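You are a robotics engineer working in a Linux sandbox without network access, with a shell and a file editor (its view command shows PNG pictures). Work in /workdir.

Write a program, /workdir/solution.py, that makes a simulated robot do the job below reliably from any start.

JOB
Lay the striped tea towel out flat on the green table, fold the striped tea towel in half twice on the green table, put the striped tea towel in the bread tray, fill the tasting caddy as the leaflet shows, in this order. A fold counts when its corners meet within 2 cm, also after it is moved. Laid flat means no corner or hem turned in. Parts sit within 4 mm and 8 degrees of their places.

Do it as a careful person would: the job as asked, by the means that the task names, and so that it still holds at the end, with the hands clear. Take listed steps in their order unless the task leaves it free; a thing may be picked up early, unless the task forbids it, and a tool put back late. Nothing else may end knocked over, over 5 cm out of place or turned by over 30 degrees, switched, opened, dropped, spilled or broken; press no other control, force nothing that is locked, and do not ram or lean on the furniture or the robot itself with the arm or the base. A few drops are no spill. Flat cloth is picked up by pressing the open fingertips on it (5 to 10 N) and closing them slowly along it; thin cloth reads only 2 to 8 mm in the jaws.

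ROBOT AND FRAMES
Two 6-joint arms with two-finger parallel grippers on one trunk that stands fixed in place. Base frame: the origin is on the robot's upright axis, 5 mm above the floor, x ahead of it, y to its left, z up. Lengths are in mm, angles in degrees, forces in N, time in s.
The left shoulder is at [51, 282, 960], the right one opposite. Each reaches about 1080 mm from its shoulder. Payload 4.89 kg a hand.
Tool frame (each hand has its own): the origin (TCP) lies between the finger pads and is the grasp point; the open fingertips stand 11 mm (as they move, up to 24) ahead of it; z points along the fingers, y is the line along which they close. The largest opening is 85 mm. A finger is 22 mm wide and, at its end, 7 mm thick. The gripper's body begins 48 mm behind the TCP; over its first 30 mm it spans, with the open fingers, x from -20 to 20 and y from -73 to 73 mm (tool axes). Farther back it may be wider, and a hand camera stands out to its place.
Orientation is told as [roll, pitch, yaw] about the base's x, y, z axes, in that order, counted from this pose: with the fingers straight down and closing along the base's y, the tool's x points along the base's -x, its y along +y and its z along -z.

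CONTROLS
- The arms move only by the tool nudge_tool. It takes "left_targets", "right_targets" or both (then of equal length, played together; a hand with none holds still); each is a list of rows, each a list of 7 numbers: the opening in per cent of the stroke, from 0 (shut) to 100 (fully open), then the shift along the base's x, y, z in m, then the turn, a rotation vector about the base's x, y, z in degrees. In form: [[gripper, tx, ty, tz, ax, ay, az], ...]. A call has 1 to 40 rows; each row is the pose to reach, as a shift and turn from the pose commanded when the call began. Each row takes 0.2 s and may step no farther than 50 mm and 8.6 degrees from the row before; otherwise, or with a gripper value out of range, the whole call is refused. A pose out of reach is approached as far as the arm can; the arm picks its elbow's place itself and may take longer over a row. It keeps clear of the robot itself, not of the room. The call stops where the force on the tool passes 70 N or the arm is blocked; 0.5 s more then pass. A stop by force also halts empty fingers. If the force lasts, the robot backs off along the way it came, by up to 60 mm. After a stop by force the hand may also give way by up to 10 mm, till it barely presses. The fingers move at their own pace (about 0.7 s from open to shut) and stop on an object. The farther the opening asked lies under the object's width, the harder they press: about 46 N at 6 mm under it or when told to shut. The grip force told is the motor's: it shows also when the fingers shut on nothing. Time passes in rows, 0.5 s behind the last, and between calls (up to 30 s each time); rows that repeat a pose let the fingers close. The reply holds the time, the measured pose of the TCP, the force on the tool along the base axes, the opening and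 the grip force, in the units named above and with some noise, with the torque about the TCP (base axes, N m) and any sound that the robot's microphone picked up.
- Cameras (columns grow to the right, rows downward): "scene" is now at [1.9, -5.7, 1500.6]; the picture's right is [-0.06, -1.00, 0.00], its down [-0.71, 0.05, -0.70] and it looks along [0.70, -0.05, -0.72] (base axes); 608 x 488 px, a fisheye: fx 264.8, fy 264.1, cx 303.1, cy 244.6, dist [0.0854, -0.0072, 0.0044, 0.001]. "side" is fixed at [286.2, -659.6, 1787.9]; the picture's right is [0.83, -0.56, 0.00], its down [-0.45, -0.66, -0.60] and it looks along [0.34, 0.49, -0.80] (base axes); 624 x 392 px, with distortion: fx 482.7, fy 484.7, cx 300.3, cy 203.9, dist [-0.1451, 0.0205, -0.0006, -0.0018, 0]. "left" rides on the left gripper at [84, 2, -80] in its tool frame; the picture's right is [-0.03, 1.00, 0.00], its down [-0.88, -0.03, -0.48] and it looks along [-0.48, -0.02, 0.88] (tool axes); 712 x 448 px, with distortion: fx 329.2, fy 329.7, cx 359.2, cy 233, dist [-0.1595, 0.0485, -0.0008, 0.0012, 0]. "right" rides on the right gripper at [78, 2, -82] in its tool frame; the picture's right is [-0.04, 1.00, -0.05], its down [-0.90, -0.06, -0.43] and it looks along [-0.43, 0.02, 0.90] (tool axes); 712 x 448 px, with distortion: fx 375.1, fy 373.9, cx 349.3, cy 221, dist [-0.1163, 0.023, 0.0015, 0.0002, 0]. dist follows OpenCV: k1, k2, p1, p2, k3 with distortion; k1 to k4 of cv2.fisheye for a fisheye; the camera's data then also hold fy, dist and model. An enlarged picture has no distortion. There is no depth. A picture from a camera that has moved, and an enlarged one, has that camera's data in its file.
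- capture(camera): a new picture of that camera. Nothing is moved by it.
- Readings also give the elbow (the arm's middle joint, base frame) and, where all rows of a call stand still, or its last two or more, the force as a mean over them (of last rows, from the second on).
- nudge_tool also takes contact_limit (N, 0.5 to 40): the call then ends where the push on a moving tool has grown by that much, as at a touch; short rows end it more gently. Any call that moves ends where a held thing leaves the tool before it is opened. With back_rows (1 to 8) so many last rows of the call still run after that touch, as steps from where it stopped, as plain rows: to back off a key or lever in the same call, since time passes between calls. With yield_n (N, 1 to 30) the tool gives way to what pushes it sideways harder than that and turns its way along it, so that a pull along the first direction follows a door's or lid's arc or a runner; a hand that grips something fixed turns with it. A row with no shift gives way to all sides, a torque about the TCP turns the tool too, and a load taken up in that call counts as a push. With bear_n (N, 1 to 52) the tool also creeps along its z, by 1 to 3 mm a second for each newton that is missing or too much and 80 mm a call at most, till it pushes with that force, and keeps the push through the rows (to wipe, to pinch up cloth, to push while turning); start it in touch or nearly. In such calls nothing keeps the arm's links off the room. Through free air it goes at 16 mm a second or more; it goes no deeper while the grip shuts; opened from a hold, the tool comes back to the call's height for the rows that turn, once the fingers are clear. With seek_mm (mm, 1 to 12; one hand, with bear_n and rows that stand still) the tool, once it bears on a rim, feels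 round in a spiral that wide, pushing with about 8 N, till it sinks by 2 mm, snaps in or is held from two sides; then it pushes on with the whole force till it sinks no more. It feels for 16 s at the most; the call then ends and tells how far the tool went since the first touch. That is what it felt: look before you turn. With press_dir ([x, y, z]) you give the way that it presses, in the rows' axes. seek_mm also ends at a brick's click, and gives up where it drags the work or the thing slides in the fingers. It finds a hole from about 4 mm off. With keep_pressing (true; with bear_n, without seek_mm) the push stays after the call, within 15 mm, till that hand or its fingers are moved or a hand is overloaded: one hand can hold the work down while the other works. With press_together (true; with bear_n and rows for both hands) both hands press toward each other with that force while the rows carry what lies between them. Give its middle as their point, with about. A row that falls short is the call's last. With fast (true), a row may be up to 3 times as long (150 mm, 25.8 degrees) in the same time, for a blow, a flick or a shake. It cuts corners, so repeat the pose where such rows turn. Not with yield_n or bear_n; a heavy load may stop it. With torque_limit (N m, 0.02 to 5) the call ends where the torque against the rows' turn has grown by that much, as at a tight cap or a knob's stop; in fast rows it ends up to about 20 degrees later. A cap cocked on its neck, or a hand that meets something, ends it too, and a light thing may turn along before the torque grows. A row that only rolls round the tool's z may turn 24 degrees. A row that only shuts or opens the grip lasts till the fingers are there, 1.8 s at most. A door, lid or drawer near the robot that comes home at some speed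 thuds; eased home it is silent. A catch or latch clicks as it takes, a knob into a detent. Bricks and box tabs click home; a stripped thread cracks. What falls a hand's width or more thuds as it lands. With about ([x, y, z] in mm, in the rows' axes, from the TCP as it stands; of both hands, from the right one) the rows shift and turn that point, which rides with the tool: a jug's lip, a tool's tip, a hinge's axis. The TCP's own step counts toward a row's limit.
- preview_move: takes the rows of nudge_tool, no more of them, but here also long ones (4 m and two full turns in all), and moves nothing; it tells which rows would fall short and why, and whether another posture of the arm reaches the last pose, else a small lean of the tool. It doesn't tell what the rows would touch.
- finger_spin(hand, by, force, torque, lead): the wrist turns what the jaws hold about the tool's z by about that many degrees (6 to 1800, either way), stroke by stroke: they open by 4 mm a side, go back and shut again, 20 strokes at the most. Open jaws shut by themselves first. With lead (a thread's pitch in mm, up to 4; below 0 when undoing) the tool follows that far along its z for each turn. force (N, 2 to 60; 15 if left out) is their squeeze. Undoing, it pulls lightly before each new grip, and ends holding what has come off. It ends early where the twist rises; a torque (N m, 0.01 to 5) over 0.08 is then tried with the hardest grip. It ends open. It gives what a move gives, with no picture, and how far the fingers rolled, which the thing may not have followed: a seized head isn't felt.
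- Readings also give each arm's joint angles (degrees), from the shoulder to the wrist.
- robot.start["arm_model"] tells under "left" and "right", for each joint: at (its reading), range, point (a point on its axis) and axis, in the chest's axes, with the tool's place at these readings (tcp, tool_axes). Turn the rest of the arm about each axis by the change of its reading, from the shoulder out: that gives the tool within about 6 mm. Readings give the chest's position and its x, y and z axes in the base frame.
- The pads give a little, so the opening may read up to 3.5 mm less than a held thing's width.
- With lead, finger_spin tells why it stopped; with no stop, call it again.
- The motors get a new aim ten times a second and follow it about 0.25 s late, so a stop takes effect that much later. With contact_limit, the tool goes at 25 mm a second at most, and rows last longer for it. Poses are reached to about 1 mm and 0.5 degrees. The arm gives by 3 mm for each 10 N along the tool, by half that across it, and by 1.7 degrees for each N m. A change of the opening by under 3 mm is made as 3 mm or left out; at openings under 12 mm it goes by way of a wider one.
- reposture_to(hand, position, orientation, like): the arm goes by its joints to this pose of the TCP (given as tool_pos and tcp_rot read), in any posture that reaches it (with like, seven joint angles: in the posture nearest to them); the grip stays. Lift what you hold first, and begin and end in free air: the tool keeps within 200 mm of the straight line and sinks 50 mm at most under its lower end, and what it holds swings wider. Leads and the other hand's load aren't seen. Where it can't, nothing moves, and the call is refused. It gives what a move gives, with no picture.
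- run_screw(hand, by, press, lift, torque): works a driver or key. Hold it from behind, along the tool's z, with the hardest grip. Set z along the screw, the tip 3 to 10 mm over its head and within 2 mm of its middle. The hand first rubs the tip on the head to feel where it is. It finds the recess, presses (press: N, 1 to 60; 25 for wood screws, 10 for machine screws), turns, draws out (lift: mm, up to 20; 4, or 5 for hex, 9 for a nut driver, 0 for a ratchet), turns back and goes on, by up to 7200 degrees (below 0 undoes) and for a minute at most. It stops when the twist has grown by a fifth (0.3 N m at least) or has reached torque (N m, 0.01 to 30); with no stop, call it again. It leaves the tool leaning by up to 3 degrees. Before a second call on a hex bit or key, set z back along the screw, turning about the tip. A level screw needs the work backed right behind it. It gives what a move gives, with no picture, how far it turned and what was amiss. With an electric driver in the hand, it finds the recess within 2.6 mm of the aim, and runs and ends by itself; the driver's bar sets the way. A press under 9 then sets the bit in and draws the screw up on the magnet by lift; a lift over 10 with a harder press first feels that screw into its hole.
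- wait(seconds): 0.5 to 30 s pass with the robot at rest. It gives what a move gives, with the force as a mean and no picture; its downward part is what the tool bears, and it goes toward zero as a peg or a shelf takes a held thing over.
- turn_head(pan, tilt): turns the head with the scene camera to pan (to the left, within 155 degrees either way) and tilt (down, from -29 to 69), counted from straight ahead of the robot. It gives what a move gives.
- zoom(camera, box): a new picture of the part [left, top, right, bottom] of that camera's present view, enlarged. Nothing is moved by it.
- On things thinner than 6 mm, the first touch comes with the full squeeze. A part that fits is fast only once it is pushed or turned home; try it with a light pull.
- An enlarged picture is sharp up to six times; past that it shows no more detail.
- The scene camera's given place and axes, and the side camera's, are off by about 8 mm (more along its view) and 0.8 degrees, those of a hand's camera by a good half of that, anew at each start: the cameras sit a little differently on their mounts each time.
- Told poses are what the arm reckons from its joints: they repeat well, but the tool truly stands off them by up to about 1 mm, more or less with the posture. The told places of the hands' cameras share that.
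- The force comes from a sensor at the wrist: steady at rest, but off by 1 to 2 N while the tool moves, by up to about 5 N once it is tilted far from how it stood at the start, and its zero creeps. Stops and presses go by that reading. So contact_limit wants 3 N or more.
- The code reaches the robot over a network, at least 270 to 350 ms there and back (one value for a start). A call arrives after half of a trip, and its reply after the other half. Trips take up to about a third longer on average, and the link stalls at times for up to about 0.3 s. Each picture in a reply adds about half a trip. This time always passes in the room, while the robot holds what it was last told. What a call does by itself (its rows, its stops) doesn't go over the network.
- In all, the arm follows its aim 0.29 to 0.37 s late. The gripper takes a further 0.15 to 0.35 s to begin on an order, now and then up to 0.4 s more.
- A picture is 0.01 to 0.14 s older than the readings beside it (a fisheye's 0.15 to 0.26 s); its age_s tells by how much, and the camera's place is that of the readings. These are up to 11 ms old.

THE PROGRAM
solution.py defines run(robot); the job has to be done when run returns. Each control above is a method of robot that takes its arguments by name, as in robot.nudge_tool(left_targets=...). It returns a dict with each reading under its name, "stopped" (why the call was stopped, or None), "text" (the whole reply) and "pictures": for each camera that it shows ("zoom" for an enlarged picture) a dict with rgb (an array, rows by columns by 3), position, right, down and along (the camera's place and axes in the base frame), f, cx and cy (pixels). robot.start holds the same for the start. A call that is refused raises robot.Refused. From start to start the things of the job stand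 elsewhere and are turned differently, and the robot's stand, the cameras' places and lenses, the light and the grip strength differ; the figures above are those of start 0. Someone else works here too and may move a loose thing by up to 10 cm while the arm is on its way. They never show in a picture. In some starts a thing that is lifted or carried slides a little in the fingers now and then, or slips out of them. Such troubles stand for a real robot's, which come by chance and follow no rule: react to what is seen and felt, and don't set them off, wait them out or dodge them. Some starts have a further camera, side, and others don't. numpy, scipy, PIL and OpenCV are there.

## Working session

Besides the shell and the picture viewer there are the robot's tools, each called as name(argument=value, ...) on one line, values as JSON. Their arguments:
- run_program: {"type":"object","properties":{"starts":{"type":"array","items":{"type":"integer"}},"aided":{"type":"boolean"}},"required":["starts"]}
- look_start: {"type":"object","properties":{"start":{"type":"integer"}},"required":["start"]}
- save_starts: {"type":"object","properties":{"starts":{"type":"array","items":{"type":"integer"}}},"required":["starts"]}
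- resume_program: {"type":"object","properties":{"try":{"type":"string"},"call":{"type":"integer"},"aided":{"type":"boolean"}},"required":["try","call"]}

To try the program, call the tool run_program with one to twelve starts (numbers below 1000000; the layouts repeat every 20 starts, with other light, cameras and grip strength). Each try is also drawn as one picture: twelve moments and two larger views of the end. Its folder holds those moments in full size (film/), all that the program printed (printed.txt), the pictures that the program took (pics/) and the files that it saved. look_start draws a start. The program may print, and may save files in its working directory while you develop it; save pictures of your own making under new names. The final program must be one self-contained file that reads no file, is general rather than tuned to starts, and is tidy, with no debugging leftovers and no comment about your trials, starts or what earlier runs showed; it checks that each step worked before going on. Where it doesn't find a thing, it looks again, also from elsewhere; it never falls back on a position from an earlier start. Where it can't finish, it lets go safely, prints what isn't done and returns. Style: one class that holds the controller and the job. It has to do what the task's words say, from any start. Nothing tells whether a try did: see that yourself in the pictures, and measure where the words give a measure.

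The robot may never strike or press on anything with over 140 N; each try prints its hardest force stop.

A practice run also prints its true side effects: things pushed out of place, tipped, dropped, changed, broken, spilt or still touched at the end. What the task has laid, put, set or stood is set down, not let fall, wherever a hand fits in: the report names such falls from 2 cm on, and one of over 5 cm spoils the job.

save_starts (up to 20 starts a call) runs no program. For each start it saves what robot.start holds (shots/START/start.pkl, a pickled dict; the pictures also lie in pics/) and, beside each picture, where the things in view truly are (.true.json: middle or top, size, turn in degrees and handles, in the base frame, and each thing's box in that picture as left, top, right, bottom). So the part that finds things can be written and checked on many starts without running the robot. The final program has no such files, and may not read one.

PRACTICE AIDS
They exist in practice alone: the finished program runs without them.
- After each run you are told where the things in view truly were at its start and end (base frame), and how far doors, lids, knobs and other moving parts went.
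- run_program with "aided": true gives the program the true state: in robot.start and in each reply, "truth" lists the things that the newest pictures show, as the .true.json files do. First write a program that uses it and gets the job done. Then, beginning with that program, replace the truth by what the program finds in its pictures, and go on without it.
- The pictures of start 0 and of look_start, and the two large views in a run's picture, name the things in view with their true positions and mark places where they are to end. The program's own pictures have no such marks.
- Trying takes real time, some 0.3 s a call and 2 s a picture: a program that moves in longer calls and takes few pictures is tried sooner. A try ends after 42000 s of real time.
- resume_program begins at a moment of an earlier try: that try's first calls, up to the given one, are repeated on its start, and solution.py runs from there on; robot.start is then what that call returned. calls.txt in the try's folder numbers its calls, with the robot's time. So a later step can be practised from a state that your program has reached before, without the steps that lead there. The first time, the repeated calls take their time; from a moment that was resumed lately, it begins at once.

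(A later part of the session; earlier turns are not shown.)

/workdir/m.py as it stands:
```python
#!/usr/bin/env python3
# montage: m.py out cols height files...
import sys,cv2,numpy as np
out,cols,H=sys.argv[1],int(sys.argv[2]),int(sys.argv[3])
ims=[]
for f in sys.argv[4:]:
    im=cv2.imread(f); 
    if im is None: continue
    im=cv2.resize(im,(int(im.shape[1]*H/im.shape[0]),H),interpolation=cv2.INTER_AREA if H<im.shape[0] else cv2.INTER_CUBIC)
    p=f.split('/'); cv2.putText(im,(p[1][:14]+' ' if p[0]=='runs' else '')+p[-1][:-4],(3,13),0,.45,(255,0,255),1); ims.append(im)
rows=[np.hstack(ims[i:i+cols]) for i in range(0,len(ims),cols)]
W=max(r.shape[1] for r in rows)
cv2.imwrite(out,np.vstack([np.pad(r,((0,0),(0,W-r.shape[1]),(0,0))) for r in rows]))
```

resume_program(try="051_start53", call=187, aided=true)

```text
start 53: the program ran to its end; ended at 701 s after 66 calls; force stops 0; side effects: none; picture: runs/056_start53/film.png
truly, at the start (base frame, mm): striped tea towel middle [786.0, 7.0, 769.0], its own corners [[880.0, -36.0, 749.0], [855.0, 19.0, 763.0], [639.0, -32.0, 749.0], [732.0, 42.0, 785.0]], 19% lying open; green table top [880.0, 28.0, 748.0], turned -91.0 degrees; bread tray top [806.0, 307.0, 753.0], turned -109.0 degrees; strawberry jam jar middle [671.0, -154.0, 769.0], turned 174.0 degrees; spoon pot middle [862.0, -173.0, 772.0], turned 146.0 degrees; marmalade jar middle [698.0, -251.0, 769.0], turned -173.0 degrees; spoon pot middle [938.0, -208.0, 772.0], turned -143.0 degrees; blueberry jam jar middle [638.0, -339.0, 769.0], turned 167.0 degrees; spoon pot middle [941.0, -350.0, 772.0], turned 153.0 degrees; dowel middle [848.0, -501.0, 824.0], turned -172.0 degrees; plain mini bagel middle [632.0, -477.0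, 760.0], turned -136.0 degrees; dowel middle [855.0, -549.0, 824.0], turned -172.0 degrees; cocoa mini bagel middle [722.0, -546.0, 760.0], turned -43.0 degrees; green tea mini bagel middle [644.0, -569.0, 760.0], turned 26.0 degrees; dowel middle [862.0, -595.0, 824.0], turned -172.0 degrees; bread tray middle [806.0, 307.0, 764.0], turned -109.0 degrees
truly, at the end (base frame, mm): striped tea towel middle [783.0, 297.0, 759.0], its own corners [[715.0, 393.0, 754.0], [710.0, 388.0, 759.0], [708.0, 387.0, 768.0], [706.0, 317.0, 754.0]], 25% lying open; green table top [880.0, 28.0, 748.0], turned -91.0 degrees; bread tray top [806.0, 307.0, 753.0], turned -109.0 degrees; strawberry jam jar middle [699.0, -362.0, 769.0], turned 156.0 degrees; spoon pot middle [613.0, -278.0, 772.0], turned 143.0 degrees; marmalade jar middle [698.0, -251.0, 769.0], turned -173.0 degrees; spoon pot middle [929.0, -265.0, 772.0], turned -147.0 degrees; blueberry jam jar middle [638.0, -339.0, 769.0], turned 167.0 degrees; spoon pot middle [941.0, -350.0, 772.0], turned 153.0 degrees; bread tray middle [806.0, 307.0, 764.0], turned -109.0 degrees; plain mini bagel middle [632.0, -477.0, 760.0], turned -136.0 degrees; green tea mini bagel middle [644.0, -569.0, 760.0], turned 26.0 degrees; cocoa mini bagel middle [722.0, -546.0, 760.0], turned -43.0 degrees; collar middle [631.0, -725.0, 756.0], turned 140.0 degrees; plain mini bagel middle [727.0, -627.0, 760.0], turned -180.0 degrees; dowel middle [848.0, -501.0, 824.0], turned -172.0 degrees
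```

```bash
cd /workdir && grep "^TC\|^DBG\|bear_n" runs/056_start53/log.txt | cut -c1-200; python3 m.py v/a.png 4 250 runs/056_start53/see0[23456]*.png $(ls runs/056_start53/pics/*.png | tail -3)
```

```text
TC top [[46, 108, 3], [47, -186, 5], [45, -184, 1], [46, 109, 1]] [0.5, 756.0]
#195 nudge_tool t=545.0 real=59 L[39] [817.8, 67.8, 773.7] [0, 0, -136] F[-1.8, 1.3, 9.6] g0.0 R[39] [663.8, -80.6, 773.7] [0, 0, 44] F[2.1, -1.7, 9.6] g0.0 {'bear_n': 10, 'press_dir': [0, 0, -1]}
TC top [[303, 68, 3], [10, 57, 4], [12, 58, 1], [305, 68, 2]] [0.5, 757.0]
DBG ends [[7.5, 61.2, 17.5, -144.4], [308.2, 68.7, 317.3, -134.9]]
#202 nudge_tool t=562.8 real=85 L[7] [743.0, -6.7, 760.1] [0, 0, -90] F[-0.5, 2.5, 12.4] g85.7 {'bear_n': 10, 'press_dir': [0, 0, -1]}
#203 nudge_tool t=564.7 real=96 L[4] [706.6, -6.0, 759.9] [1, 0, -92] F[2.8, 0.2, 8.8] g85.7 {'bear_n': 10, 'press_dir': [0, 0, -1]}
TC top [[270, 63, 3], [-21, 61, 3], [-19, 63, -2], [272, 63, 2]] [0.5, 755.0]
DBG ends [[-28.4, 68.3, -22.3, -142.0], [272.5, 65.2, 277.5, -138.4]]
DBG pinched [[2.3, 2.3]]
DBG down [[2.3, 2.3]]
TC top [[271, 63, 3], [264, 66, 4], [260, 66, 8], [272, 63, 1]] [0.26, 765.0]
DBG folded [[3.9, 3.1], 146.08, 207.87]
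#221 nudge_tool t=615.6 real=244 L[36] [666.6, 43.2, 775.8] [0, 0, -47] F[2.1, 2.2, 8.9] g0.0 R[36] [814.7, -55.0, 774.9] [0, 0, 133] F[-1.4, -2.7, 9.4] g0.0 {'bear_n': 10, 'press_dir': [0, 0, -1]}
TC top [[64, 38, 3], [60, 31, 4], [59, 26, 7], [64, 39, 1]] [0.26, 765.0]
DBG ends [[56.9, 40.4, 53.0, -107.8], [269.9, 33.2, 260.3, -112.8]]
#228 nudge_tool t=633.2 real=274 L[7] [740.6, -6.1, 761.5] [0, 0, -93] F[0.2, 1.7, 10.6] g85.7 {'bear_n': 10, 'press_dir': [0, 0, -1]}
#229 nudge_tool t=636.3 real=289 L[9] [661.5, -4.3, 761.1] [1, 0, -91] F[3.0, 0.7, 9.8] g86.1 {'bear_n': 10, 'press_dir': [0, 0, -1]}
TC top [[-14, 35, 1], [-18, 28, 1], [-18, 25, 5], [-14, 37, -1]] [0.25, 763.0]
DBG ends [[-23.2, 37.8, -24.2, -111.8], [189.9, 37.7, 183.2, -110.5]]
DBG pinched [[3.6]]
DBG taken []
DBG rim [2543.0, 0, [-5.5, -12.8]]
DBG rim [2481.0, 0, [0.0, -2.5]]
DBG rim [2179.0, 0, [0.0, -2.5]]
DBG rim [3571.0, 0, [7.5, 12.5]]
DBG tray [0.61, 0.01]
```

View /workdir/v/a.png

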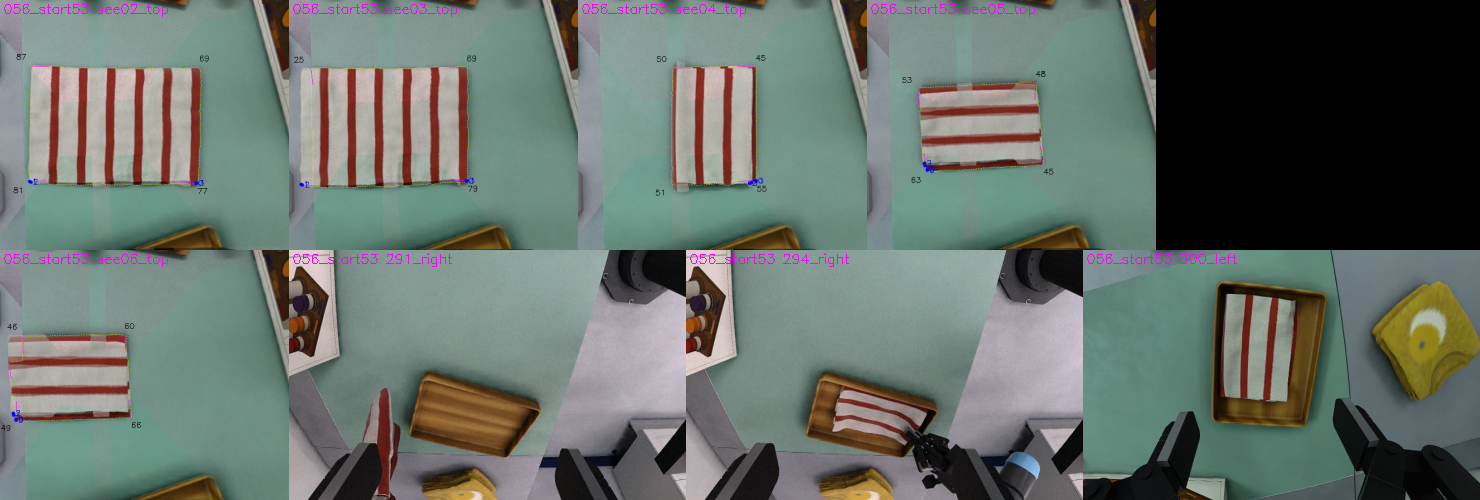

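```bash
cd /workdir && wc -l src/*.py && cat solution.py && cat src/s_fold.py
```

```text
   156 src/a_head.py
    57 src/b_calib.py
   202 src/c_things.py
   117 src/d_towel.py
   198 src/m_motion.py
   236 src/n_survey.py
   122 src/p_parts.py
   207 src/q_cloth.py
   392 src/r_towel.py
   252 src/s_fold.py
     4 src/z_run.py
  1943 total
import sys; sys.path.insert(0,"/workdir")
from exp import *
ST={45:'see20',46:'see22',53:'see18',54:'see21'}
def run(robot):
    n=startno(); run=f'051_start{n}'
    r,j=resume(robot,run,ST[n],call_of(run,ST[n]))
    t=j.see_towel(130.)
    L,W=side_lengths(j.corners_of(t)).mean(1)
    j.turn_over(j.quarter_turn(t,-90))
    t=j.see_towel(130.)
    j.misfit(t,W/2,L)
    j.put_in_tray(t); r.log('END done')

    # ------------------------------------------------------------ folding

    def halve(self, towel):
        """Lift the towel by its middle line, so that the halves hang together, and draw them onto the table."""
        corners = self.spread_corners(towel)
        crease = unit(corners[0] + corners[3] - corners[1] - corners[2])
        holds = self.plan_pinch([(hem_point(towel, corners.mean(axis=0), way) - 22 * way, bearing(-way))
                                 for way in (crease, -crease)], strict=3)
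        if not holds:
            return
        self.hover(holds)
        if self.bare_cells([self.look("left")], cloth_points(towel, 8)[None, ::20], NAP)[0].mean() > 0.05:
            return
        lacking = holds
        for attempt in range(3):
            self.pinch(lacking, PINCH + 5 * attempt)
            self.debug("pinched", [self.gap(hand) for hand in HANDS])
            lacking = {hand: holds[hand] for hand in holds if not self.has_cloth(hand) or self.gap(hand) < 0.9}
            if not lacking:
                break
        left, right = holds["left"][:2], holds["right"][:2]
        middle, spin = (left + right) / 2, wrap(self.ahead + 90 - bearing(left - right))
        hang, before, back = dist(corners[0], corners[3]) / 2, self.spot(-45, self.bed), -heading(self.ahead)
        up = [(middle + share * (before - middle), hang + 50, share * spin, 0 * back) for share in np.linspace(0, 1, 5)]
        down = [(self.spot(depth, self.bed), height, spin, lean * back)
                for depth, height, lean in ((40, 45, 16), (hang, 22, 40), (hang + 30, 4, 40))]
        if (len(self.holders()) == 2 and self.carry_line(holds, up[0], speed=80, settle=1) and self.debug("up") is None
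                and self.carry_line(holds, *up[1:], (before, 70, spin, 0 * back), speed=110, settle=2)
                and self.carry_line(holds, *down, speed=90, settle=1)):
            self.let_go(HANDS, 22.0)
        self.put_down()

    def quarter_turn(self, towel, spin):
        """Turn the folded towel, which lies crossways, where it has the most room; tell how it lies then."""
        room = self.room_map(self.relief(self.parts))[0]
        goal = max((self.spot(160, self.bed + aside) for aside in sorted(range(-40, 41, 5), key=abs)),
                   key=lambda place: min(room[self.cell_of(place)], 200))
        for _ in range(3):
            corners = self.corners_of(towel)
            depth, width = side_lengths(corners).mean(axis=1)
            if depth > width:
                break
            angle = bearing(corners[0] + corners[3] - corners[1] - corners[2]) - 90
            spots = np.outer([1, -1], [np.copysign(depth / 2 - 28, spin), 76])
            strokes = [placed(spots, corners.mean(axis=0), angle),
                       *(placed(spots, goal, turned) for turned in np.linspace(angle, self.ahead + spin, 6))]
            self.rub(dict(zip(HANDS, np.swapaxes(strokes, 0, 1))), self.ahead + spin - angle)
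            towel = self.see_towel(130.0)
        return towel

    def take_end(self, towel, hands):
        """Slide the near end of the folded towel over the table's edge and grip all its layers.

        Tell where its near and its far corners then lie on the table, the left ones first.
        """
        lengths, widths = side_lengths(self.corners_of(towel))
        span = (widths.mean() - 50) * (len(hands) - 1)
        for attempt in range(7):
            corners = self.on_table(self.corners_of(towel))
            fars = corners[[3, 2]]
            nears = np.array([far + length * unit(near - far) for near, far, length in zip(corners, fars, lengths)])
            near, far = nears.mean(axis=0), fars.mean(axis=0)
            self.debug("ends", nears.ravel(), fars.ravel())
            if max(abs(near[0] + OVERHANG), abs(bearing(far - near))) > 3 + attempt:
                self.slide_towel(self.spot(*(near + far) / 2), self.ahead + bearing(far - near),
                                 self.spot(lengths.mean() / 2 - OVERHANG, self.bed), -bearing(far - near))
            elif self.take_overhang({hand: near[1] + SIDE[hand] * span / 2 for hand in hands}):
                self.debug("pinched", [self.gap(hand) for hand in hands])
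                return nears, fars
            else:
                self.let_go(hands)
            towel = self.see_towel(130.0)
        raise Trouble("the folded towel could not be gripped")

    def turn_over(self, towel):
        """Take the near end of the once folded towel and lay it, in a slack arc, on the far end."""
        tracks, ahead = {}, heading(self.ahead)
        nears, fars = self.take_end(towel, HANDS)
        aside = (fars - nears)[:, 1].mean() + 3
        for hand, near, far in zip(HANDS, nears[:, 0], fars[:, 0]):
            start = self.hold(hand)
            depth, left = self.on_table(start)
            end = np.r_[self.spot(far - (depth - near) - FALL_ON, left + aside), 9, start[3], -EDGE_LEAN * ahead]
            tracks[hand] = [raised(start + share * (end - start), rise * (far - near))
                            for share, rise in ((0.15, 0.17), (0.5, 0.35), (0.85, 0.17), (1, 0))]
        self.lead(tracks, speed=70, settle=1)
        self.debug("down", [self.gap(hand) for hand in HANDS])
        self.let_go(HANDS, 22.0)

    def misfit(self, towel, depth, width):
        """By how much the folded towel's outline is off the size that it has where its edges meet."""
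        excess = np.sort(cv2.minAreaRect(outline(towel["mask"]))[1]) - [depth, width]
        self.debug("folded", excess, depth, width)
        return abs(excess).max()

    def fold_twice(self, towel, tolerance):
        """Halve the towel's length, then its width; tell how it lies then, or None if its edges do not meet."""
        length, width = side_lengths(self.spread_corners(towel)).mean(axis=1)
        for _ in range(3):
            self.halve(towel)
            towel = self.draw_clear(self.see_towel(130.0))
            if not self.is_spread(towel, 1.2):
                break
        if self.misfit(towel, length / 2, width) > tolerance:
            return None
        self.turn_over(self.quarter_turn(towel, -90))
        towel = self.see_towel(130.0)
        return None if self.misfit(towel, width / 2, length / 2) > tolerance else towel

    # ------------------------------------------------------------ into the tray

    def follow_tray(self, view):
        """Find the tray again by its rim, whatever lies in it; tell whether it has moved."""
        image, seen = sample(view, at(self.cells, self.floor + TRAY_HEIGHT))
        tint = shades(image) - view["table"]
        signs = seen * (is_wood(tint).astype(np.float32) - is_table(tint))
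        middle, angle, *sides = self.tray
        near, fits = np.linalg.norm(self.cells - middle, axis=-1) < 120, []
        for spin in range(-30, 31, 2):
            shape = np.all(2 * abs(placed(grid((-200, -200), (201, 201), CELL), 0.0, -angle - spin)) < sides, axis=-1)
            match = near * cv2.filter2D(signs, -1, 2.0 * shape - grow(shape, 5) - shrink(shape, 5))
            fits.append((match.max(), spin, self.cells[np.unravel_index(match.argmax(), match.shape)]))
        clarity, spin, place = max(fits)
        self.debug("rim", clarity, spin, place - middle)
        moved = clarity > 1200 and max(dist(place, middle), 2 * abs(spin)) > 10
        if moved:
            self.tray = (place, angle + spin, *sides)
        return moved

    def put_in_tray(self, towel):
        """Let the folded towel hang beyond the tray and draw it in over the far rim; tell whether it lies inside."""
        nears, fars = self.take_end(self.quarter_turn(towel, 90), ["left"])
        self.debug("taken")
        holds, length, way = {"left": self.hold("left")}, (fars - nears)[:, 0].mean(), heading(self.ahead)
        hang, spin = length - 22, 0.0
        for _ in range(3):
            start = self.hold("left")[:2]
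            self.carry_line(holds, (start + 60 * way, 100, spin, EDGE_LEAN * way),
                            (start + 100 * way, hang + 60, spin, 25 * way), speed=80, settle=1)
            for _ in range(3):
                middle, angle, room, _ = self.tray
                spin = wrap(angle - self.ahead, 180)
                way = heading(self.ahead + spin)
                rim, end = middle + (room / 2 - 5) * way, min(room - 46, (room + length) / 2 - 15)
                self.carry_line(holds, (rim + 45 * way, hang + 60, spin, 25 * way), speed=100, settle=2)
                self.travel({"right": self.vantage("right", middle, self.ahead + 90, 400, -15, 46)}, settle=1)
                if not self.follow_tray(self.look("right")):
                    break
            inward = [(rim - inside * way, height, spin, EDGE_LEAN * way)
                      for inside, height in ((0.25 * hang, 0.8 * hang), (0.7 * hang, 0.35 * hang + 10), (end, 22))]
            kept = (self.has_cloth("left")
                    and self.carry_line(holds, (rim + 45 * way, hang + 4, spin, 25 * way), speed=100, settle=1)
                    and self.carry_line(holds, *inward, speed=70, settle=1))
            if not kept or not self.follow_tray(self.look("right")):
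                break
        self.let_go(["left"], 18.0)
        return self.lies_in_tray(towel["mask"].sum())

    def lies_in_tray(self, area):
        """Whether white cloth of about this area shows inside the tray's rim, and none on it."""
        middle = self.tray[0]
        self.swing("left", self.vantage("left", middle, self.outward("left", middle), 400, 12, 12), settle=1)
        view = self.look("left")
        self.follow_tray(view)
        image, seen = sample(view, at(self.cells, self.floor + TRAY_HEIGHT))
        tint = shades(image) - view["table"]
        white = seen & ~is_wood(tint) & ~is_table(tint)
        tray = self.covers(*self.tray)
        inside, outside = (CELL ** 2 * white[part].sum() for part in (tray, grow(tray, 20 / CELL) & ~tray & self.top))
        self.debug("tray", inside / area, outside / area)
        return inside > 0.45 * area and outside < 0.1 * area

    # ------------------------------------------------------------ the caddy

    def see_caddy(self):
        """Look down on the caddy, note where it and the parts stand, and tell the view."""
        for yaw, height in ((0, 310), (40, 340), (-40, 360), (70, 380)):
            middle = self.caddy[:2]
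            self.swing("right", self.vantage("right", middle, self.outward("right", middle) + yaw, height, 10), settle=2)
            view = self.look("right")
            fit, clarity = fit_caddy(view, self.floor, self.caddy)
            self.debug("caddy", fit - self.caddy, clarity)
            if clarity < CADDY_CLARITY or dist(fit[:2], middle) > 3:
                fit = next(iter(self.caddies([view], middle - 230, middle + 230)), None)
            if fit is not None:
                self.caddy = fit
                self.note_parts([view], middle - 260, middle + 260)
                for part in self.parts:
                    if part["foot"]:
                        self.centre(part, view)
                return view
        raise Trouble("the caddy was not found")

    def fill_caddy(self):
        """Stand the pots in the row away from the labels, then each jar by the label of its colour."""
        view = self.see_caddy()
        (*_, facing, _), kinds = read_labels(view, self.floor, self.caddy)
        for _ in range(18):
            sockets = placed(SOCKETS * self.caddy[3], self.caddy[:2], facing + wrap(self.caddy[2] - facing, 180))
            loose, empty = self.parts, []
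            for kind, socket in zip(kinds, sockets):
                others = [part for part in loose if part["kind"] != kind or dist(part["place"], socket) > 3.5]
                if len(others) == len(loose):
                    empty.append((kind, socket))
                loose = others
            self.debug("fill", kinds, [min(dist(p["place"], s) for s in sockets) for p in self.parts])
            if not empty:
                return
            kind, socket = empty[0]
            part = min((p for p in loose if p["kind"] == kind), key=lambda p: dist(p["place"], socket), default=None)
            if part is None or not self.carry_part(part, socket, SOCKET_FLOOR * self.scale):
                self.see_things()
            self.see_caddy()
        raise Trouble("not all the parts sit in the caddy")

    # ------------------------------------------------------------ the job

    def stow_towel(self):
        """Lay the towel flat, fold it twice and put it in the tray, beginning again where a step fails."""
        for attempt, tolerance in enumerate((12, 13, 16, 30)):
            self.done = 0
            towel = self.lay_flat(folded=attempt > 0)
            self.done = 1
            towel = self.fold_twice(towel, tolerance)
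            if towel:
                self.done = 2
                if self.put_in_tray(towel):
                    self.done = 3
                    return
        raise Trouble("the towel does not come to lie as it should")

    def withdraw(self):
        """Set down what is held and take both hands clear."""
        self.put_down()
        for hand in HANDS:
            if self.holds_part(hand):
                self.move({hand: [(self.aim[hand][0] - 150 * UP, None, None)]}, speed=25, contact_limit=5)
                self.release_part(hand)
        self.travel({hand: self.rest(hand) for hand in HANDS})

    def work(self):
        """Do the whole job, or say what is left of it."""
        try:
            self.survey()
            self.make_room()
            self.stow_towel()
            self.fill_caddy()
        except (Trouble, self.robot.Refused) as trouble:
            print(f"Stopped, since {trouble}. Not done: {'; '.join(STEPS[self.done:])}.")
        finally:
            self.withdraw()
```

```bash
cd /workdir && cat src/d_towel.py
```

```text
# ---------------------------------------------------------------- the towel in pictures

TOWEL_LENGTH, TOWEL_WIDTH = 415.0, 285.0
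TOWEL_SHAPE = 1.405  # length by width of its outline, at any size
STRIPE_PITCH, STRIPE_WIDTH = 47.5, 13.0
NAP = 5.0         # height of the cloth's face over the table
PINCH = 40.0      # opening from which the fingers gather cloth
HIGH = 450.0      # height at which the towel hangs free from two hands
WIDEST = 405.0    # span that leaves a diagonal just slack
OVERHANG = 26.0   # how far a hem is slid over the table's edge to be gripped
TIP_OVERHANGS = (35.0, 45.0, 65.0, 85.0)  # the same for a corner, at first and after each miss
EDGE_LEAN = 48.0  # lean of the hand that grips it there
FALL_ON = 10.0    # how far an end that is laid over slips on as the fingers leave it
PRESS = {"bear_n": 10, "press_dir": [0, 0, -1]}


def tips(mask):
    """The convex points of an outline in a 1 mm map, as (point, bearing into the cloth, angle)."""
    line = ndimage.gaussian_filter1d(outline(mask), 1.5, axis=0, mode="wrap")
    back, on = (np.roll(line, shift, axis=0) - line for shift in (20, -20))
    first, second = (np.degrees(np.arctan2(v[:, 1], v[:, 0])) for v in (back, on))
    angle = (second - first) % 360
    peaks = np.flatnonzero((angle == ndimage.minimum_filter1d(angle, 25, mode="wrap")) & (angle < 168))
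    return [(line[k], first[k] + angle[k] / 2, angle[k]) for k in peaks]


def match_corner(cloth, red, point, inward):
    """How well a tip looks like a true corner, with stripes along one hem, and the bearing of its short hem."""
    along, over = np.meshgrid(np.arange(-10.0, 38, 4), np.arange(-11.0, 58, 2))
    inside = (along > 0) & (over > 0)
    nearness = np.exp(-np.hypot(along, over) / 45)
    apexes = point + grid((-4, -4), (5, 5), 2).reshape(-1, 2)
    matches = []
    for red_hem, side, swing in itertools.product((True, False), (1, -1), range(-24, 25, 6)):
        stripe = inside & ((over if red_hem else -over) % STRIPE_PITCH < STRIPE_WIDTH)
        long, short = inward + swing - side * 45, inward + swing + side * 45
        spots = apexes[:, None] + (along[..., None] * heading(long) + over[..., None] * heading(short)).reshape(-1, 2)
        has_cloth, has_red = (cv2.remap(image, spots.astype(np.float32), None, cv2.INTER_LINEAR) for image in (cloth, red))
        likeness = 1.0
        for region, seen in ((along < 0, 1 - has_cloth), (over < 0, 1 - has_cloth), (stripe, has_red),
                             (inside & ~stripe, has_cloth * (1 - has_red))):
            weights = (region * nearness).ravel()
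            likeness = likeness * (seen @ weights) / weights.sum()
        matches.append((float(likeness.max()), short))
    return max(matches)


def quadrangle(mask):
    """The corners of the four straight lines that an outline follows best."""
    line = outline(mask)
    corners = cv2.boxPoints(cv2.minAreaRect(line)).astype(float)
    for _ in range(2):
        sides = []
        for a, b in zip(corners, np.roll(corners, -1, axis=0)):
            along, off = placed(line - a, 0.0, -bearing(b - a)).T
            near = line[(abs(along / dist(a, b) - 0.5) < 0.45) & (abs(off) < 40)]
            sides.append(cv2.fitLine(near if len(near) > 5 else np.float32([a, b]), cv2.DIST_L1, 0, 0.01, 0.001)[:, 0])
        normals = [np.array([across(side[:2]) for side in pair]) for pair in zip(np.roll(sides, 1, axis=0), sides)]
        corners = np.array([np.linalg.lstsq(n, [n[0] @ a[2:], n[1] @ b[2:]], rcond=None)[0]
                            for n, a, b in zip(normals, np.roll(sides, 1, axis=0), sides)], float)
    return corners


def hem_point(towel, inside, direction):
    """Where a straight way from a point inside leaves the cloth."""
    line, cloth = along_line(towel, "mask", inside, inside + 300 * direction)
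    return line[np.argmax(cloth < 0.5)]


def skew(corners):
    """By how much a quadrangle is out of square; below 0 where the diagonal from corner 1 to 3 is the shorter."""
    a, b, c, d = corners
    return wrap(bearing(c + d - a - b) + 90 - bearing(a + d - b - c), 180)


def read_tips(mask, red, low):
    """The tips of the towel's outline, each with the bearings of the cloth behind it and of its short hem."""
    cloth, found = np.argwhere(mask)[:, ::-1], []
    for point, inward, angle in tips(mask):
        likeness, short = match_corner(mask.astype(np.float32), red, point, inward)
        behind = cloth[np.linalg.norm(cloth - point, axis=1) < 55].mean(axis=0)
        found.append({"point": low + point, "inward": bearing(behind - point), "angle": angle,
                      "likeness": likeness, "short": short})
    return found


def stripe_hull(mask, red, depth):
    """The cloth before the table's edge, which is told from the floor by its stripes only."""
    stripes = ndimage.binary_propagation(red & mask & (depth < 30), mask=red & (depth < 30))
    hull = np.zeros(mask.shape, np.uint8)
    if (stripes & (depth < 0)).any():
        cv2.fillConvexPoly(hull, cv2.convexHull(np.int32(np.argwhere(stripes)[:, ::-1])), 1)
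    return (hull > 0) & (depth < 5)


def cloth_points(towel, margin=0):
    """The points of the table that the towel covers, so far inside its outline."""
    return towel["low"] + np.argwhere(shrink(towel["mask"], margin))[:, ::-1]


def along_line(towel, layer, start, end):
    """The points of a line, and what one of the towel's maps holds there."""
    line = np.linspace(start, end, int(dist(start, end)) + 2)
    return line, cv2.remap(towel[layer].astype(np.float32), np.float32([line - towel["low"]]), None, cv2.INTER_LINEAR)[0]


def side_lengths(corners):
    """The lengths of a quadrangle's left and right side, and of its near and far side."""
    a, b, c, d = corners
    return np.array([[dist(a, d), dist(b, c)], [dist(a, b), dist(d, c)]])


def with_hems(corners):
    """A quadrangle's corners, each with the directions of its short and its long hem."""
    return [(corner, unit(corners[k ^ 1] - corner), unit(corners[3 - k] - corner)) for k, corner in enumerate(corners)]
```

```bash
cd /workdir && cat src/a_head.py src/b_calib.py src/m_motion.py
```

```text
"""Lay a tea towel flat, fold it twice, put it in the bread tray and fill the tasting caddy.

Lengths are in mm and angles in degrees, in the base frame, unless a name says otherwise.
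"""
import functools
import itertools

import cv2
import numpy as np
from scipy import ndimage, optimize
from scipy.spatial.transform import Rotation

STEPS = ("lay the towel flat", "fold it twice", "put it in the bread tray", "fill the tasting caddy")
HANDS = ("left", "right")
SIDE = {"left": 1.0, "right": -1.0}
OTHER = {"left": "right", "right": "left"}
UP = np.array([0.0, 0.0, 1.0])
FINGERS_DOWN = np.diag([-1.0, 1.0, -1.0])
CELL = 2.5
LEVELS = np.array([3.0, 26.0, 36.0, 56.0, 90.0, 130.0, 175.0, 240.0, 330.0])


class Trouble(Exception):
    """A step of the job could not be done."""


# ---------------------------------------------------------------- geometry

def unit(v):
    v = np.asarray(v, float)
    return v / max(np.linalg.norm(v), 1e-9)


def dist(a, b):
    return float(np.linalg.norm(np.asarray(a, float) - b))


def heading(angle):
    return np.array([np.cos(np.radians(angle)), np.sin(np.radians(angle))])


def bearing(v):
    return float(np.degrees(np.arctan2(v[1], v[0])))


def across(v):
    return np.array([-v[1], v[0]])


def wrap(angle, period=360.0):
    return (angle + period / 2) % period - period / 2


def at(xy, z):
    """Points of the plane, put at a height."""
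    xy = np.asarray(xy, float)[..., :2]
    return np.concatenate([xy, np.broadcast_to(z, xy.shape[:-1])[..., None]], axis=-1)


def turn(rotvec):
    return Rotation.from_rotvec(rotvec, degrees=True).as_matrix()


def turn_between(a, b):
    return Rotation.from_matrix(b @ a.T).as_rotvec(degrees=True)


def attitude(yaw=0.0, lean=0.0, toward=0.0):
    """Tool axes: fingers down and turned by yaw, then leant so that they point toward a bearing."""
    return turn(-lean * at(across(heading(toward)), 0.0)) @ turn(yaw * UP) @ FINGERS_DOWN


def raised(hold, height):
    """A hold (see TeaTable.hold) that is so much higher."""
    return hold + height * np.eye(6)[2]


def tip_reach(opening):
    """How far the fingertips stand ahead of the TCP."""
    return float(np.interp(opening, [0, 35, 55, 70, 85], [24.0, 23.5, 20.5, 16.5, 11.0]))


@functools.lru_cache(64)
def finger_balls(opening):
    """Both fingers as balls (x, y, z, radius) in the tool frame."""
    half, tip = opening / 2, tip_reach(opening)
    shape = [(6, half + 4, tip - 5, 5.5), (5, half + 6, tip - 18, 7), (4, half + 9, tip - 32, 10),
             (0, half + 18, tip - 50, 18), (0, 38 + 0.18 * opening, -60, 22)]
    return np.unique([(a * x, b * y, z, r) for x, y, z, r in shape for a in (1, -1) for b in (1, -1)], axis=0)


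# ---------------------------------------------------------------- cameras

def project(view, points):
    """Pixels of base-frame points; points that the lens cannot see land far outside the picture."""
    q = (np.asarray(points, float) - view["origin"]) @ view["axes"].T
    depth = np.maximum(q[..., 2], 1e-6)
    x, y = q[..., 0] / depth, q[..., 1] / depth
    r2 = np.minimum(x * x + y * y, 1e4)
    k = view["dist"]
    if view["fisheye"]:
        r = np.sqrt(r2) + 1e-12
        t = np.arctan(r)
        gain = t * np.polyval([k[3], k[2], k[1], k[0], 1.0], t * t) / r
        u, v = x * gain, y * gain
    else:
        gain = np.polyval([k[4], k[1], k[0], 1.0], r2)
        u = x * gain + 2 * k[2] * x * y + k[3] * (r2 + 2 * x * x)
        v = y * gain + k[2] * (r2 + 2 * y * y) + 2 * k[3] * x * y
    pixels = np.stack([u, v], axis=-1) * view["focal"] + view["centre"]
    return np.where((r2 > (30.0 if view["fisheye"] else 3.0))[..., None], -1e4, pixels)


def rays(view, pixels):
    """Unit directions, in the base frame, of pixels."""
    pixels = np.asarray(pixels, float).reshape(-1, 1, 2)
    lens = np.diag([*view["focal"], 1.0])
    lens[:2, 2] = view["centre"]
    if view["fisheye"]:
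        flat = cv2.fisheye.undistortPoints(pixels, lens, view["dist"])
    else:
        flat = cv2.undistortPointsIter(pixels, lens, view["dist"], None, None, (cv2.TERM_CRITERIA_COUNT, 30, 0))
    directions = at(flat[:, 0], 1.0) @ view["axes"]
    return directions / np.linalg.norm(directions, axis=1, keepdims=True)


def make_view(picture, error=np.zeros(6)):
    """A picture with its camera model; error is the mount's shift and turn in the camera's axes."""
    axes = np.array([picture["right"], picture["down"], picture["along"]], float)
    return {"rgb": np.asarray(picture["rgb"], np.uint8),
            "origin": np.asarray(picture["position"], float) + error[:3] @ axes,
            "axes": turn(error[3:]) @ axes,
            "focal": np.array([picture["f"], picture.get("fy", picture["f"])], float),
            "centre": np.array([picture["cx"], picture["cy"]], float),
            "dist": np.asarray(picture.get("dist", np.zeros(5)), float),
            "fisheye": picture.get("model") == "fisheye"}


def sample(view, points, image=None):
    """What the picture shows at a 2-D array of base-frame points, and which of them it covers."""
    image = view["rgb"] if image is None else image
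    pixels = project(view, points).astype(np.float32)
    seen = np.all((pixels >= 0) & (pixels <= np.array(image.shape[1::-1]) - 1), axis=-1)
    if "hidden" in view:
        seen &= cv2.remap(view["hidden"], pixels, None, cv2.INTER_NEAREST) == 0
    return cv2.remap(image, pixels, None, cv2.INTER_LINEAR), seen


def grid(low, high, step=1.0):
    """Plane points of a map whose columns run along x and whose rows run along y."""
    return np.stack(np.meshgrid(np.arange(low[0], high[0], step), np.arange(low[1], high[1], step)), axis=-1)


def ball_gap(a, b):
    """The least distance between two sets of balls (x, y, z, radius)."""
    return float((np.linalg.norm(a[:, None, :3] - b[:, :3], axis=-1) - a[:, None, 3] - b[:, 3]).min())


def meet(origin_a, rays_a, origin_b, rays_b):
    """Where pairs of rays pass closest, and by how much they miss each other."""
    normal = np.cross(rays_a, rays_b)
    size = np.maximum(np.linalg.norm(normal, axis=-1, keepdims=True), 1e-6)
    between = origin_b - origin_a
    miss = np.sum(between * normal / size, axis=-1, keepdims=True)
    along = np.sum(np.cross(between, rays_b) * normal, axis=-1, keepdims=True) / size ** 2
    return origin_a + along * rays_a + miss * normal / size / 2, miss[..., 0]


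def on_plane(view, pixels, height):
    directions = rays(view, pixels)
    return (view["origin"] + directions * (height - view["origin"][2]) / directions[:, 2:])[:, :2]


def landmarks(view, height):
    """Pixels and descriptors of marks in a picture, taken from above so that all views of them agree."""
    middle = on_plane(view, view["centre"], height)[0]
    low, step = middle - 380, 0.7
    image, seen = sample(view, at(grid(low, middle + 380, step), height))
    grey = cv2.cvtColor(image, cv2.COLOR_RGB2GRAY)
    sift = cv2.SIFT_create(2500, contrastThreshold=0.008)
    keys = {key.pt: key for key in sift.detect(grey, cv2.erode(seen.astype(np.uint8), np.ones((15, 15))))}
    keys, descriptors = sift.compute(grey, [cv2.KeyPoint(*k.pt, k.size, 0, k.response, k.octave) for k in keys.values()])
    return project(view, at(low + step * np.array([key.pt for key in keys]), height)), descriptors


def calibrate(shots, height):
    """Mount errors that make the rays to common marks meet, and those marks; shots are (camera, picture)."""
    cameras = sorted({camera for camera, _ in shots})
    views = [make_view(picture) for _, picture in shots]
    marks = [landmarks(view, height) for view in views]
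    pairs = []
    for a, b in itertools.combinations(range(len(shots)), 2):
        found = [(m.queryIdx, m.trainIdx) for m, n in cv2.BFMatcher().knnMatch(marks[a][1], marks[b][1], k=2)
                 if m.distance < 0.75 * n.distance]
        if len(found) >= 5:
            ray_a, ray_b = (rays(views[i], marks[i][0][np.array(found)[:, k]]) for k, i in enumerate((a, b)))
            points, miss = meet(views[a]["origin"], ray_a, views[b]["origin"], ray_b)
            good = (abs(miss) < 25) & (abs(points[:, 2] - height) < 150)
            pairs.append((a, ray_a[good] @ views[a]["axes"].T, b, ray_b[good] @ views[b]["axes"].T))

    def crossings(errors):
        moved = [make_view(picture, errors.reshape(-1, 6)[cameras.index(camera)]) for camera, picture in shots]
        met = [meet(moved[a]["origin"], ray_a @ moved[a]["axes"], moved[b]["origin"], ray_b @ moved[b]["axes"])
               for a, ray_a, b, ray_b in pairs]
        return np.concatenate([m[0] for m in met]), np.concatenate([m[1] for m in met])

    spread = np.tile([5.0, 5.0, 7.0, 0.6, 0.6, 0.6], len(cameras))
    errors = np.zeros(len(spread))
    for scale in (5.0, 1.0, 0.4):
        errors = optimize.least_squares(lambda e: np.r_[crossings(e)[1], 0.4 * e / spread], errors,
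                                        loss="cauchy", f_scale=scale, x_scale=spread).x
    points, miss = crossings(errors)
    return dict(zip(cameras, errors.reshape(-1, 6))), points[abs(miss) < 0.7]


class TeaTable:
    """The controller of both arms and the job."""

    def __init__(self, robot):
        self.robot = robot
        self.state = dict(robot.start)
        self.aim = {hand: self.pose(hand) for hand in HANDS}
        self.opening = {hand: min(self.gap(hand), 85.0) for hand in HANDS}
        self.arm = {hand: self.measure_arm(hand) for hand in HANDS}
        self.mount = {camera: np.zeros(6) for camera in (*HANDS, "scene")}
        self.cells = grid((400, -800), (1350, 850), CELL)
        self.top = np.ones(self.cells.shape[:2], bool)
        self.floor = 750.0
        self.scale = 1.0
        self.parts = []
        self.edge = self.ahead = self.breadth = self.leaflet = None
        self.tray = self.caddy = self.bed = self.bed_depth = None
        self.tray_leeway = 38.0
        self.done = self.misses = 0
        self.facing = dict.fromkeys(HANDS, 0.0)

    # ------------------------------------------------------------ arms

    def pose(self, hand):
        axes = Rotation.from_euler("xyz", self.state[hand + "_tcp_rot"], degrees=True).as_matrix()
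        return np.array(self.state[hand + "_tool_pos"], float), axes @ FINGERS_DOWN

    def gap(self, hand):
        return float(self.state[hand + "_finger_gap"])

    def force(self, hand):
        return np.array(self.state[hand + "_wrist_force"], float)

    def measure_arm(self, hand):
        """The arm's link lengths and the place of its camera."""
        model = self.robot.start["arm_model"][hand]
        point, axis = np.array(model["point"]), np.array(model["axis"])
        upper, lower = (np.linalg.norm(np.cross(point[a] - point[b], axis[1])) for a, b in ((1, 3), (3, 4)))
        position, axes = self.pose(hand)
        camera = self.robot.start["pictures"][hand]
        return {"base": point[0] + self.state["chest position"], "upper": upper, "lower": lower,
                "offset": (point[5] - point[0]) @ axis[1],
                "wrist": abs((point[6] - point[5]) @ axis[5]),
                "tool": abs((point[5] - model["tcp"]) @ axis[6]),
                "camera": (np.array(camera["position"]) - 14 * np.array(camera["along"]) - position) @ axes}

    def play(self, rows, **options):
        """Send rows of (position, axes, opening) for one or both hands; tell whether they ran to the end."""
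        count = len(next(iter(rows.values())))
        for first in range(0, max(count - 1, 1), 39):
            batch = {hand: rows[hand][first:first + 40] for hand in rows}
            targets = {hand + "_targets": [[float(np.clip(opening / 0.85, 0, 100)),
                                            *((position - self.aim[hand][0]) / 1000).tolist(),
                                            *turn_between(self.aim[hand][1], axes).tolist()]
                                           for position, axes, opening in batch[hand]] for hand in batch}
            self.state.update(self.robot.nudge_tool(**targets, **options))
            short = False
            for hand in batch:
                position, axes, self.opening[hand] = batch[hand][-1]
                reached, reached_axes = self.pose(hand)
                off = max(dist(position, reached) / 2.5, np.linalg.norm(turn_between(axes, reached_axes)) / 1.5)
                short |= off > 2 and "bear_n" not in options
                share = 1.0 if off > 1 or self.state["stopped"] else 0.3
                self.aim[hand] = (position + share * (reached - position),
                                  turn(share * turn_between(axes, reached_axes)) @ axes)
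            if short or self.state["stopped"]:
                return False
        return True

    def move(self, paths, speed=220.0, settle=0, **options):
        """Lead hands together through equally many (position, axes, opening) waypoints; None keeps a value."""
        rows = {hand: [] for hand in paths}
        last = {hand: (*self.aim[hand], self.opening[hand]) for hand in paths}
        for waypoints in zip(*paths.values()):
            goal = {hand: tuple(old if new is None else new for old, new in zip(last[hand], waypoint))
                    for hand, waypoint in zip(paths, waypoints)}
            spin = {hand: turn_between(last[hand][1], goal[hand][1]) for hand in paths}
            count = int(max(max(dist(goal[hand][0], last[hand][0]) / (0.2 * speed),
                                np.linalg.norm(spin[hand]) / 7.5) for hand in paths)) + 1
            for hand in paths:
                shift = goal[hand][0] - last[hand][0]
                rows[hand] += [(last[hand][0] + shift * k / count, turn(spin[hand] * k / count) @ last[hand][1],
                                goal[hand][2]) for k in range(1, count + 1)]
            last = goal
        return self.play({hand: rows[hand] + rows[hand][-1:] * settle for hand in rows}, **options)

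    def wrist_joints(self, hand, position, axes):
        """The three wrist joints' places at a tool pose, from the tool inward."""
        arm = self.arm[hand]
        last = position - arm["tool"] * axes[:, 2]
        out = (last - arm["base"])[:2]
        swing = np.degrees(np.arcsin(np.clip(arm["offset"] / np.linalg.norm(out), -1, 1)))
        normal = at(across(heading(bearing(out) - swing)), 0.0)
        middle = last - arm["wrist"] * unit(np.cross(axes[:, 2], normal))
        return last, middle, middle - arm["offset"] * normal

    def slack(self, hand, position, axes):
        """How much farther the arm could stretch at a tool pose."""
        arm = self.arm[hand]
        return arm["upper"] + arm["lower"] - dist(self.wrist_joints(hand, position, axes)[2], arm["base"])

    def outward(self, hand, place):
        """The bearing of a place from the arm's base."""
        return bearing(place[:2] - self.arm[hand]["base"][:2])

    def balls(self, hand, position, axes, opening):
        """Hand, wrist and the end of the forearm at a tool pose, as balls (x, y, z, radius)."""
        arm = self.arm[hand]
        tool = np.vstack([finger_balls(opening), [*arm["camera"], 27],
                          [(0, 0, -z, r) for z, r in ((75, 36), (115, 55), (160, 42), (200, 42), (248, 48))]])
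        last, middle, first = self.wrist_joints(hand, position, axes)
        span = min(dist(first, arm["base"]), arm["upper"] + arm["lower"])
        inward = unit(arm["base"] - first)
        cosine = (span ** 2 + arm["lower"] ** 2 - arm["upper"] ** 2) / (2 * span * arm["lower"])
        forearm = cosine * inward + np.sqrt(max(1 - cosine ** 2, 0)) * unit(UP - inward[2] * inward)
        wrist = [(last + middle) / 2, middle, (middle + first) / 2, *(first + k * forearm for k in (0, 70, 140, 210))]
        return np.vstack([np.c_[position + tool[:, :3] @ axes.T, tool[:, 3]], np.c_[wrist, np.full(len(wrist), 50.0)]])

    def fingertips(self, place, height, axes, opening):
        """The waypoint that has the fingertips' lowest edge at this height over a place on the table."""
        overhang = 11 * abs(axes[2, 0]) + (opening / 2 + 7) * abs(axes[2, 1])
        return at(place, self.floor + height + overhang) - tip_reach(opening) * axes[:, 2], axes, opening

    def travel(self, goals, height=130.0, **options):
        """Bring hands to waypoints by way of a height over the table, turning each wrist within its range."""
        paths = {}
        spins = {hand: self.wrist_yaw(hand, *goal[:2]) - self.wrist_yaw(hand, *self.aim[hand])
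                 for hand, goal in goals.items()}
        shares = np.linspace(0, 1, 3 + int(max(map(abs, spins.values())) / 23))
        for hand, (position, axes, opening) in goals.items():
            start, start_axes = self.aim[hand]
            lifted, over = (at(p, max(p[2], self.floor + height)) for p in (start, position))
            tilt = turn_between(start_axes, turn(-spins[hand] * UP) @ axes)
            paths[hand] = []
            for share in shares:
                between = turn(share * spins[hand] * UP) @ turn(share * tilt) @ start_axes
                point = lifted + share * (over - lifted)
                while self.slack(hand, point, between) < 6:
                    point = point + 4 * unit(self.arm[hand]["base"] - point) * [1, 1, 0.2]
                paths[hand].append((point, between, opening if share else None))
            paths[hand].append((position, None, None))
        return self.move(paths, **options) and self.arrived(goals)

    def arrived(self, goals):
        return all(dist(self.pose(hand)[0], goal[0]) < 4 for hand, goal in goals.items())

    def rest(self, hand):
        """A waypoint out of the way of the other arm and of the head's view."""
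        return self.arm[hand]["base"] + [420, SIDE[hand] * 110, 110], attitude(), 85.0

    def retire(self, hand):
        if dist(self.aim[hand][0], self.rest(hand)[0]) > 20:
            self.travel({hand: self.rest(hand)})

    def look(self, camera, around=None):
        """A new view with the table's shade; with base-frame points given, one that is enlarged on them."""
        view = self.tinted(self.unmasked(camera, self.robot.capture(camera=camera)["pictures"][camera]))
        if around is None:
            return view
        pixels = np.clip(project(view, around), 0, view["rgb"].shape[1::-1])
        box = np.r_[np.floor(pixels.min(axis=0)), np.ceil(pixels.max(axis=0))].astype(int)
        if min(box[2:] - box[:2]) < 20:
            return view
        return self.tinted(self.unmasked(camera, self.robot.zoom(camera=camera, box=box.tolist())["pictures"]["zoom"]))

    def unmasked(self, camera, picture, stance=None):
        """The view of a picture, without the parts that the camera's own fingers and the other arm hide."""
        view = make_view(picture, self.mount[camera])
        if camera in HANDS:
            stance = stance or self.stance()
            position, axes, opening = stance[camera]
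            view["hidden"] = np.zeros(view["rgb"].shape[:2], np.uint8)
            half, tip = opening / 2, tip_reach(opening)
            finger = [(14, half - 3, tip + 3), (14, half + 12, tip + 3), (15, half - 3, tip - 40), (16, half + 24, tip - 40)]
            links = finger[2:] + [(22, 5, -50), (22, 76, -50), (20, half + 35, tip - 48)]
            bodies = [np.array([(a * x, side * y, z) for x, y, z in shape for a in (1, -1)]) @ axes.T + position
                      for shape, side in itertools.product((finger, links), (1, -1))]
            sphere = np.vstack([np.roll(at(ring(16), 0.0), k, axis=1) for k in range(3)])
            bodies += [ball[:3] + 1.15 * ball[3] * sphere for ball in self.balls(OTHER[camera], *stance[OTHER[camera]])]
            for pixels in (project(view, body) for body in bodies):
                if (pixels[:, 0] > -1e3).sum() > 2:
                    cv2.fillConvexPoly(view["hidden"], cv2.convexHull(pixels[pixels[:, 0] > -1e3].astype(np.int32)), 1)
        return view

    def wrist_yaw(self, hand, position, axes):
        """The tool's yaw, counted without a jump over the range of the arm's last joint."""
        straight = self.straight(hand, position, axes)
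        return straight + wrap(bearing([axes[1, 1] - axes[0, 0], -axes[1, 0] - axes[0, 1]]) - straight)

    def straight(self, hand, position, axes):
        """The yaw at which the arm's last joint is in the middle of its range."""
        return self.outward(hand, self.wrist_joints(hand, position, axes)[2])

    def stance(self):
        """Both hands' poses and openings."""
        return {hand: (*self.pose(hand), self.gap(hand)) for hand in HANDS}
```

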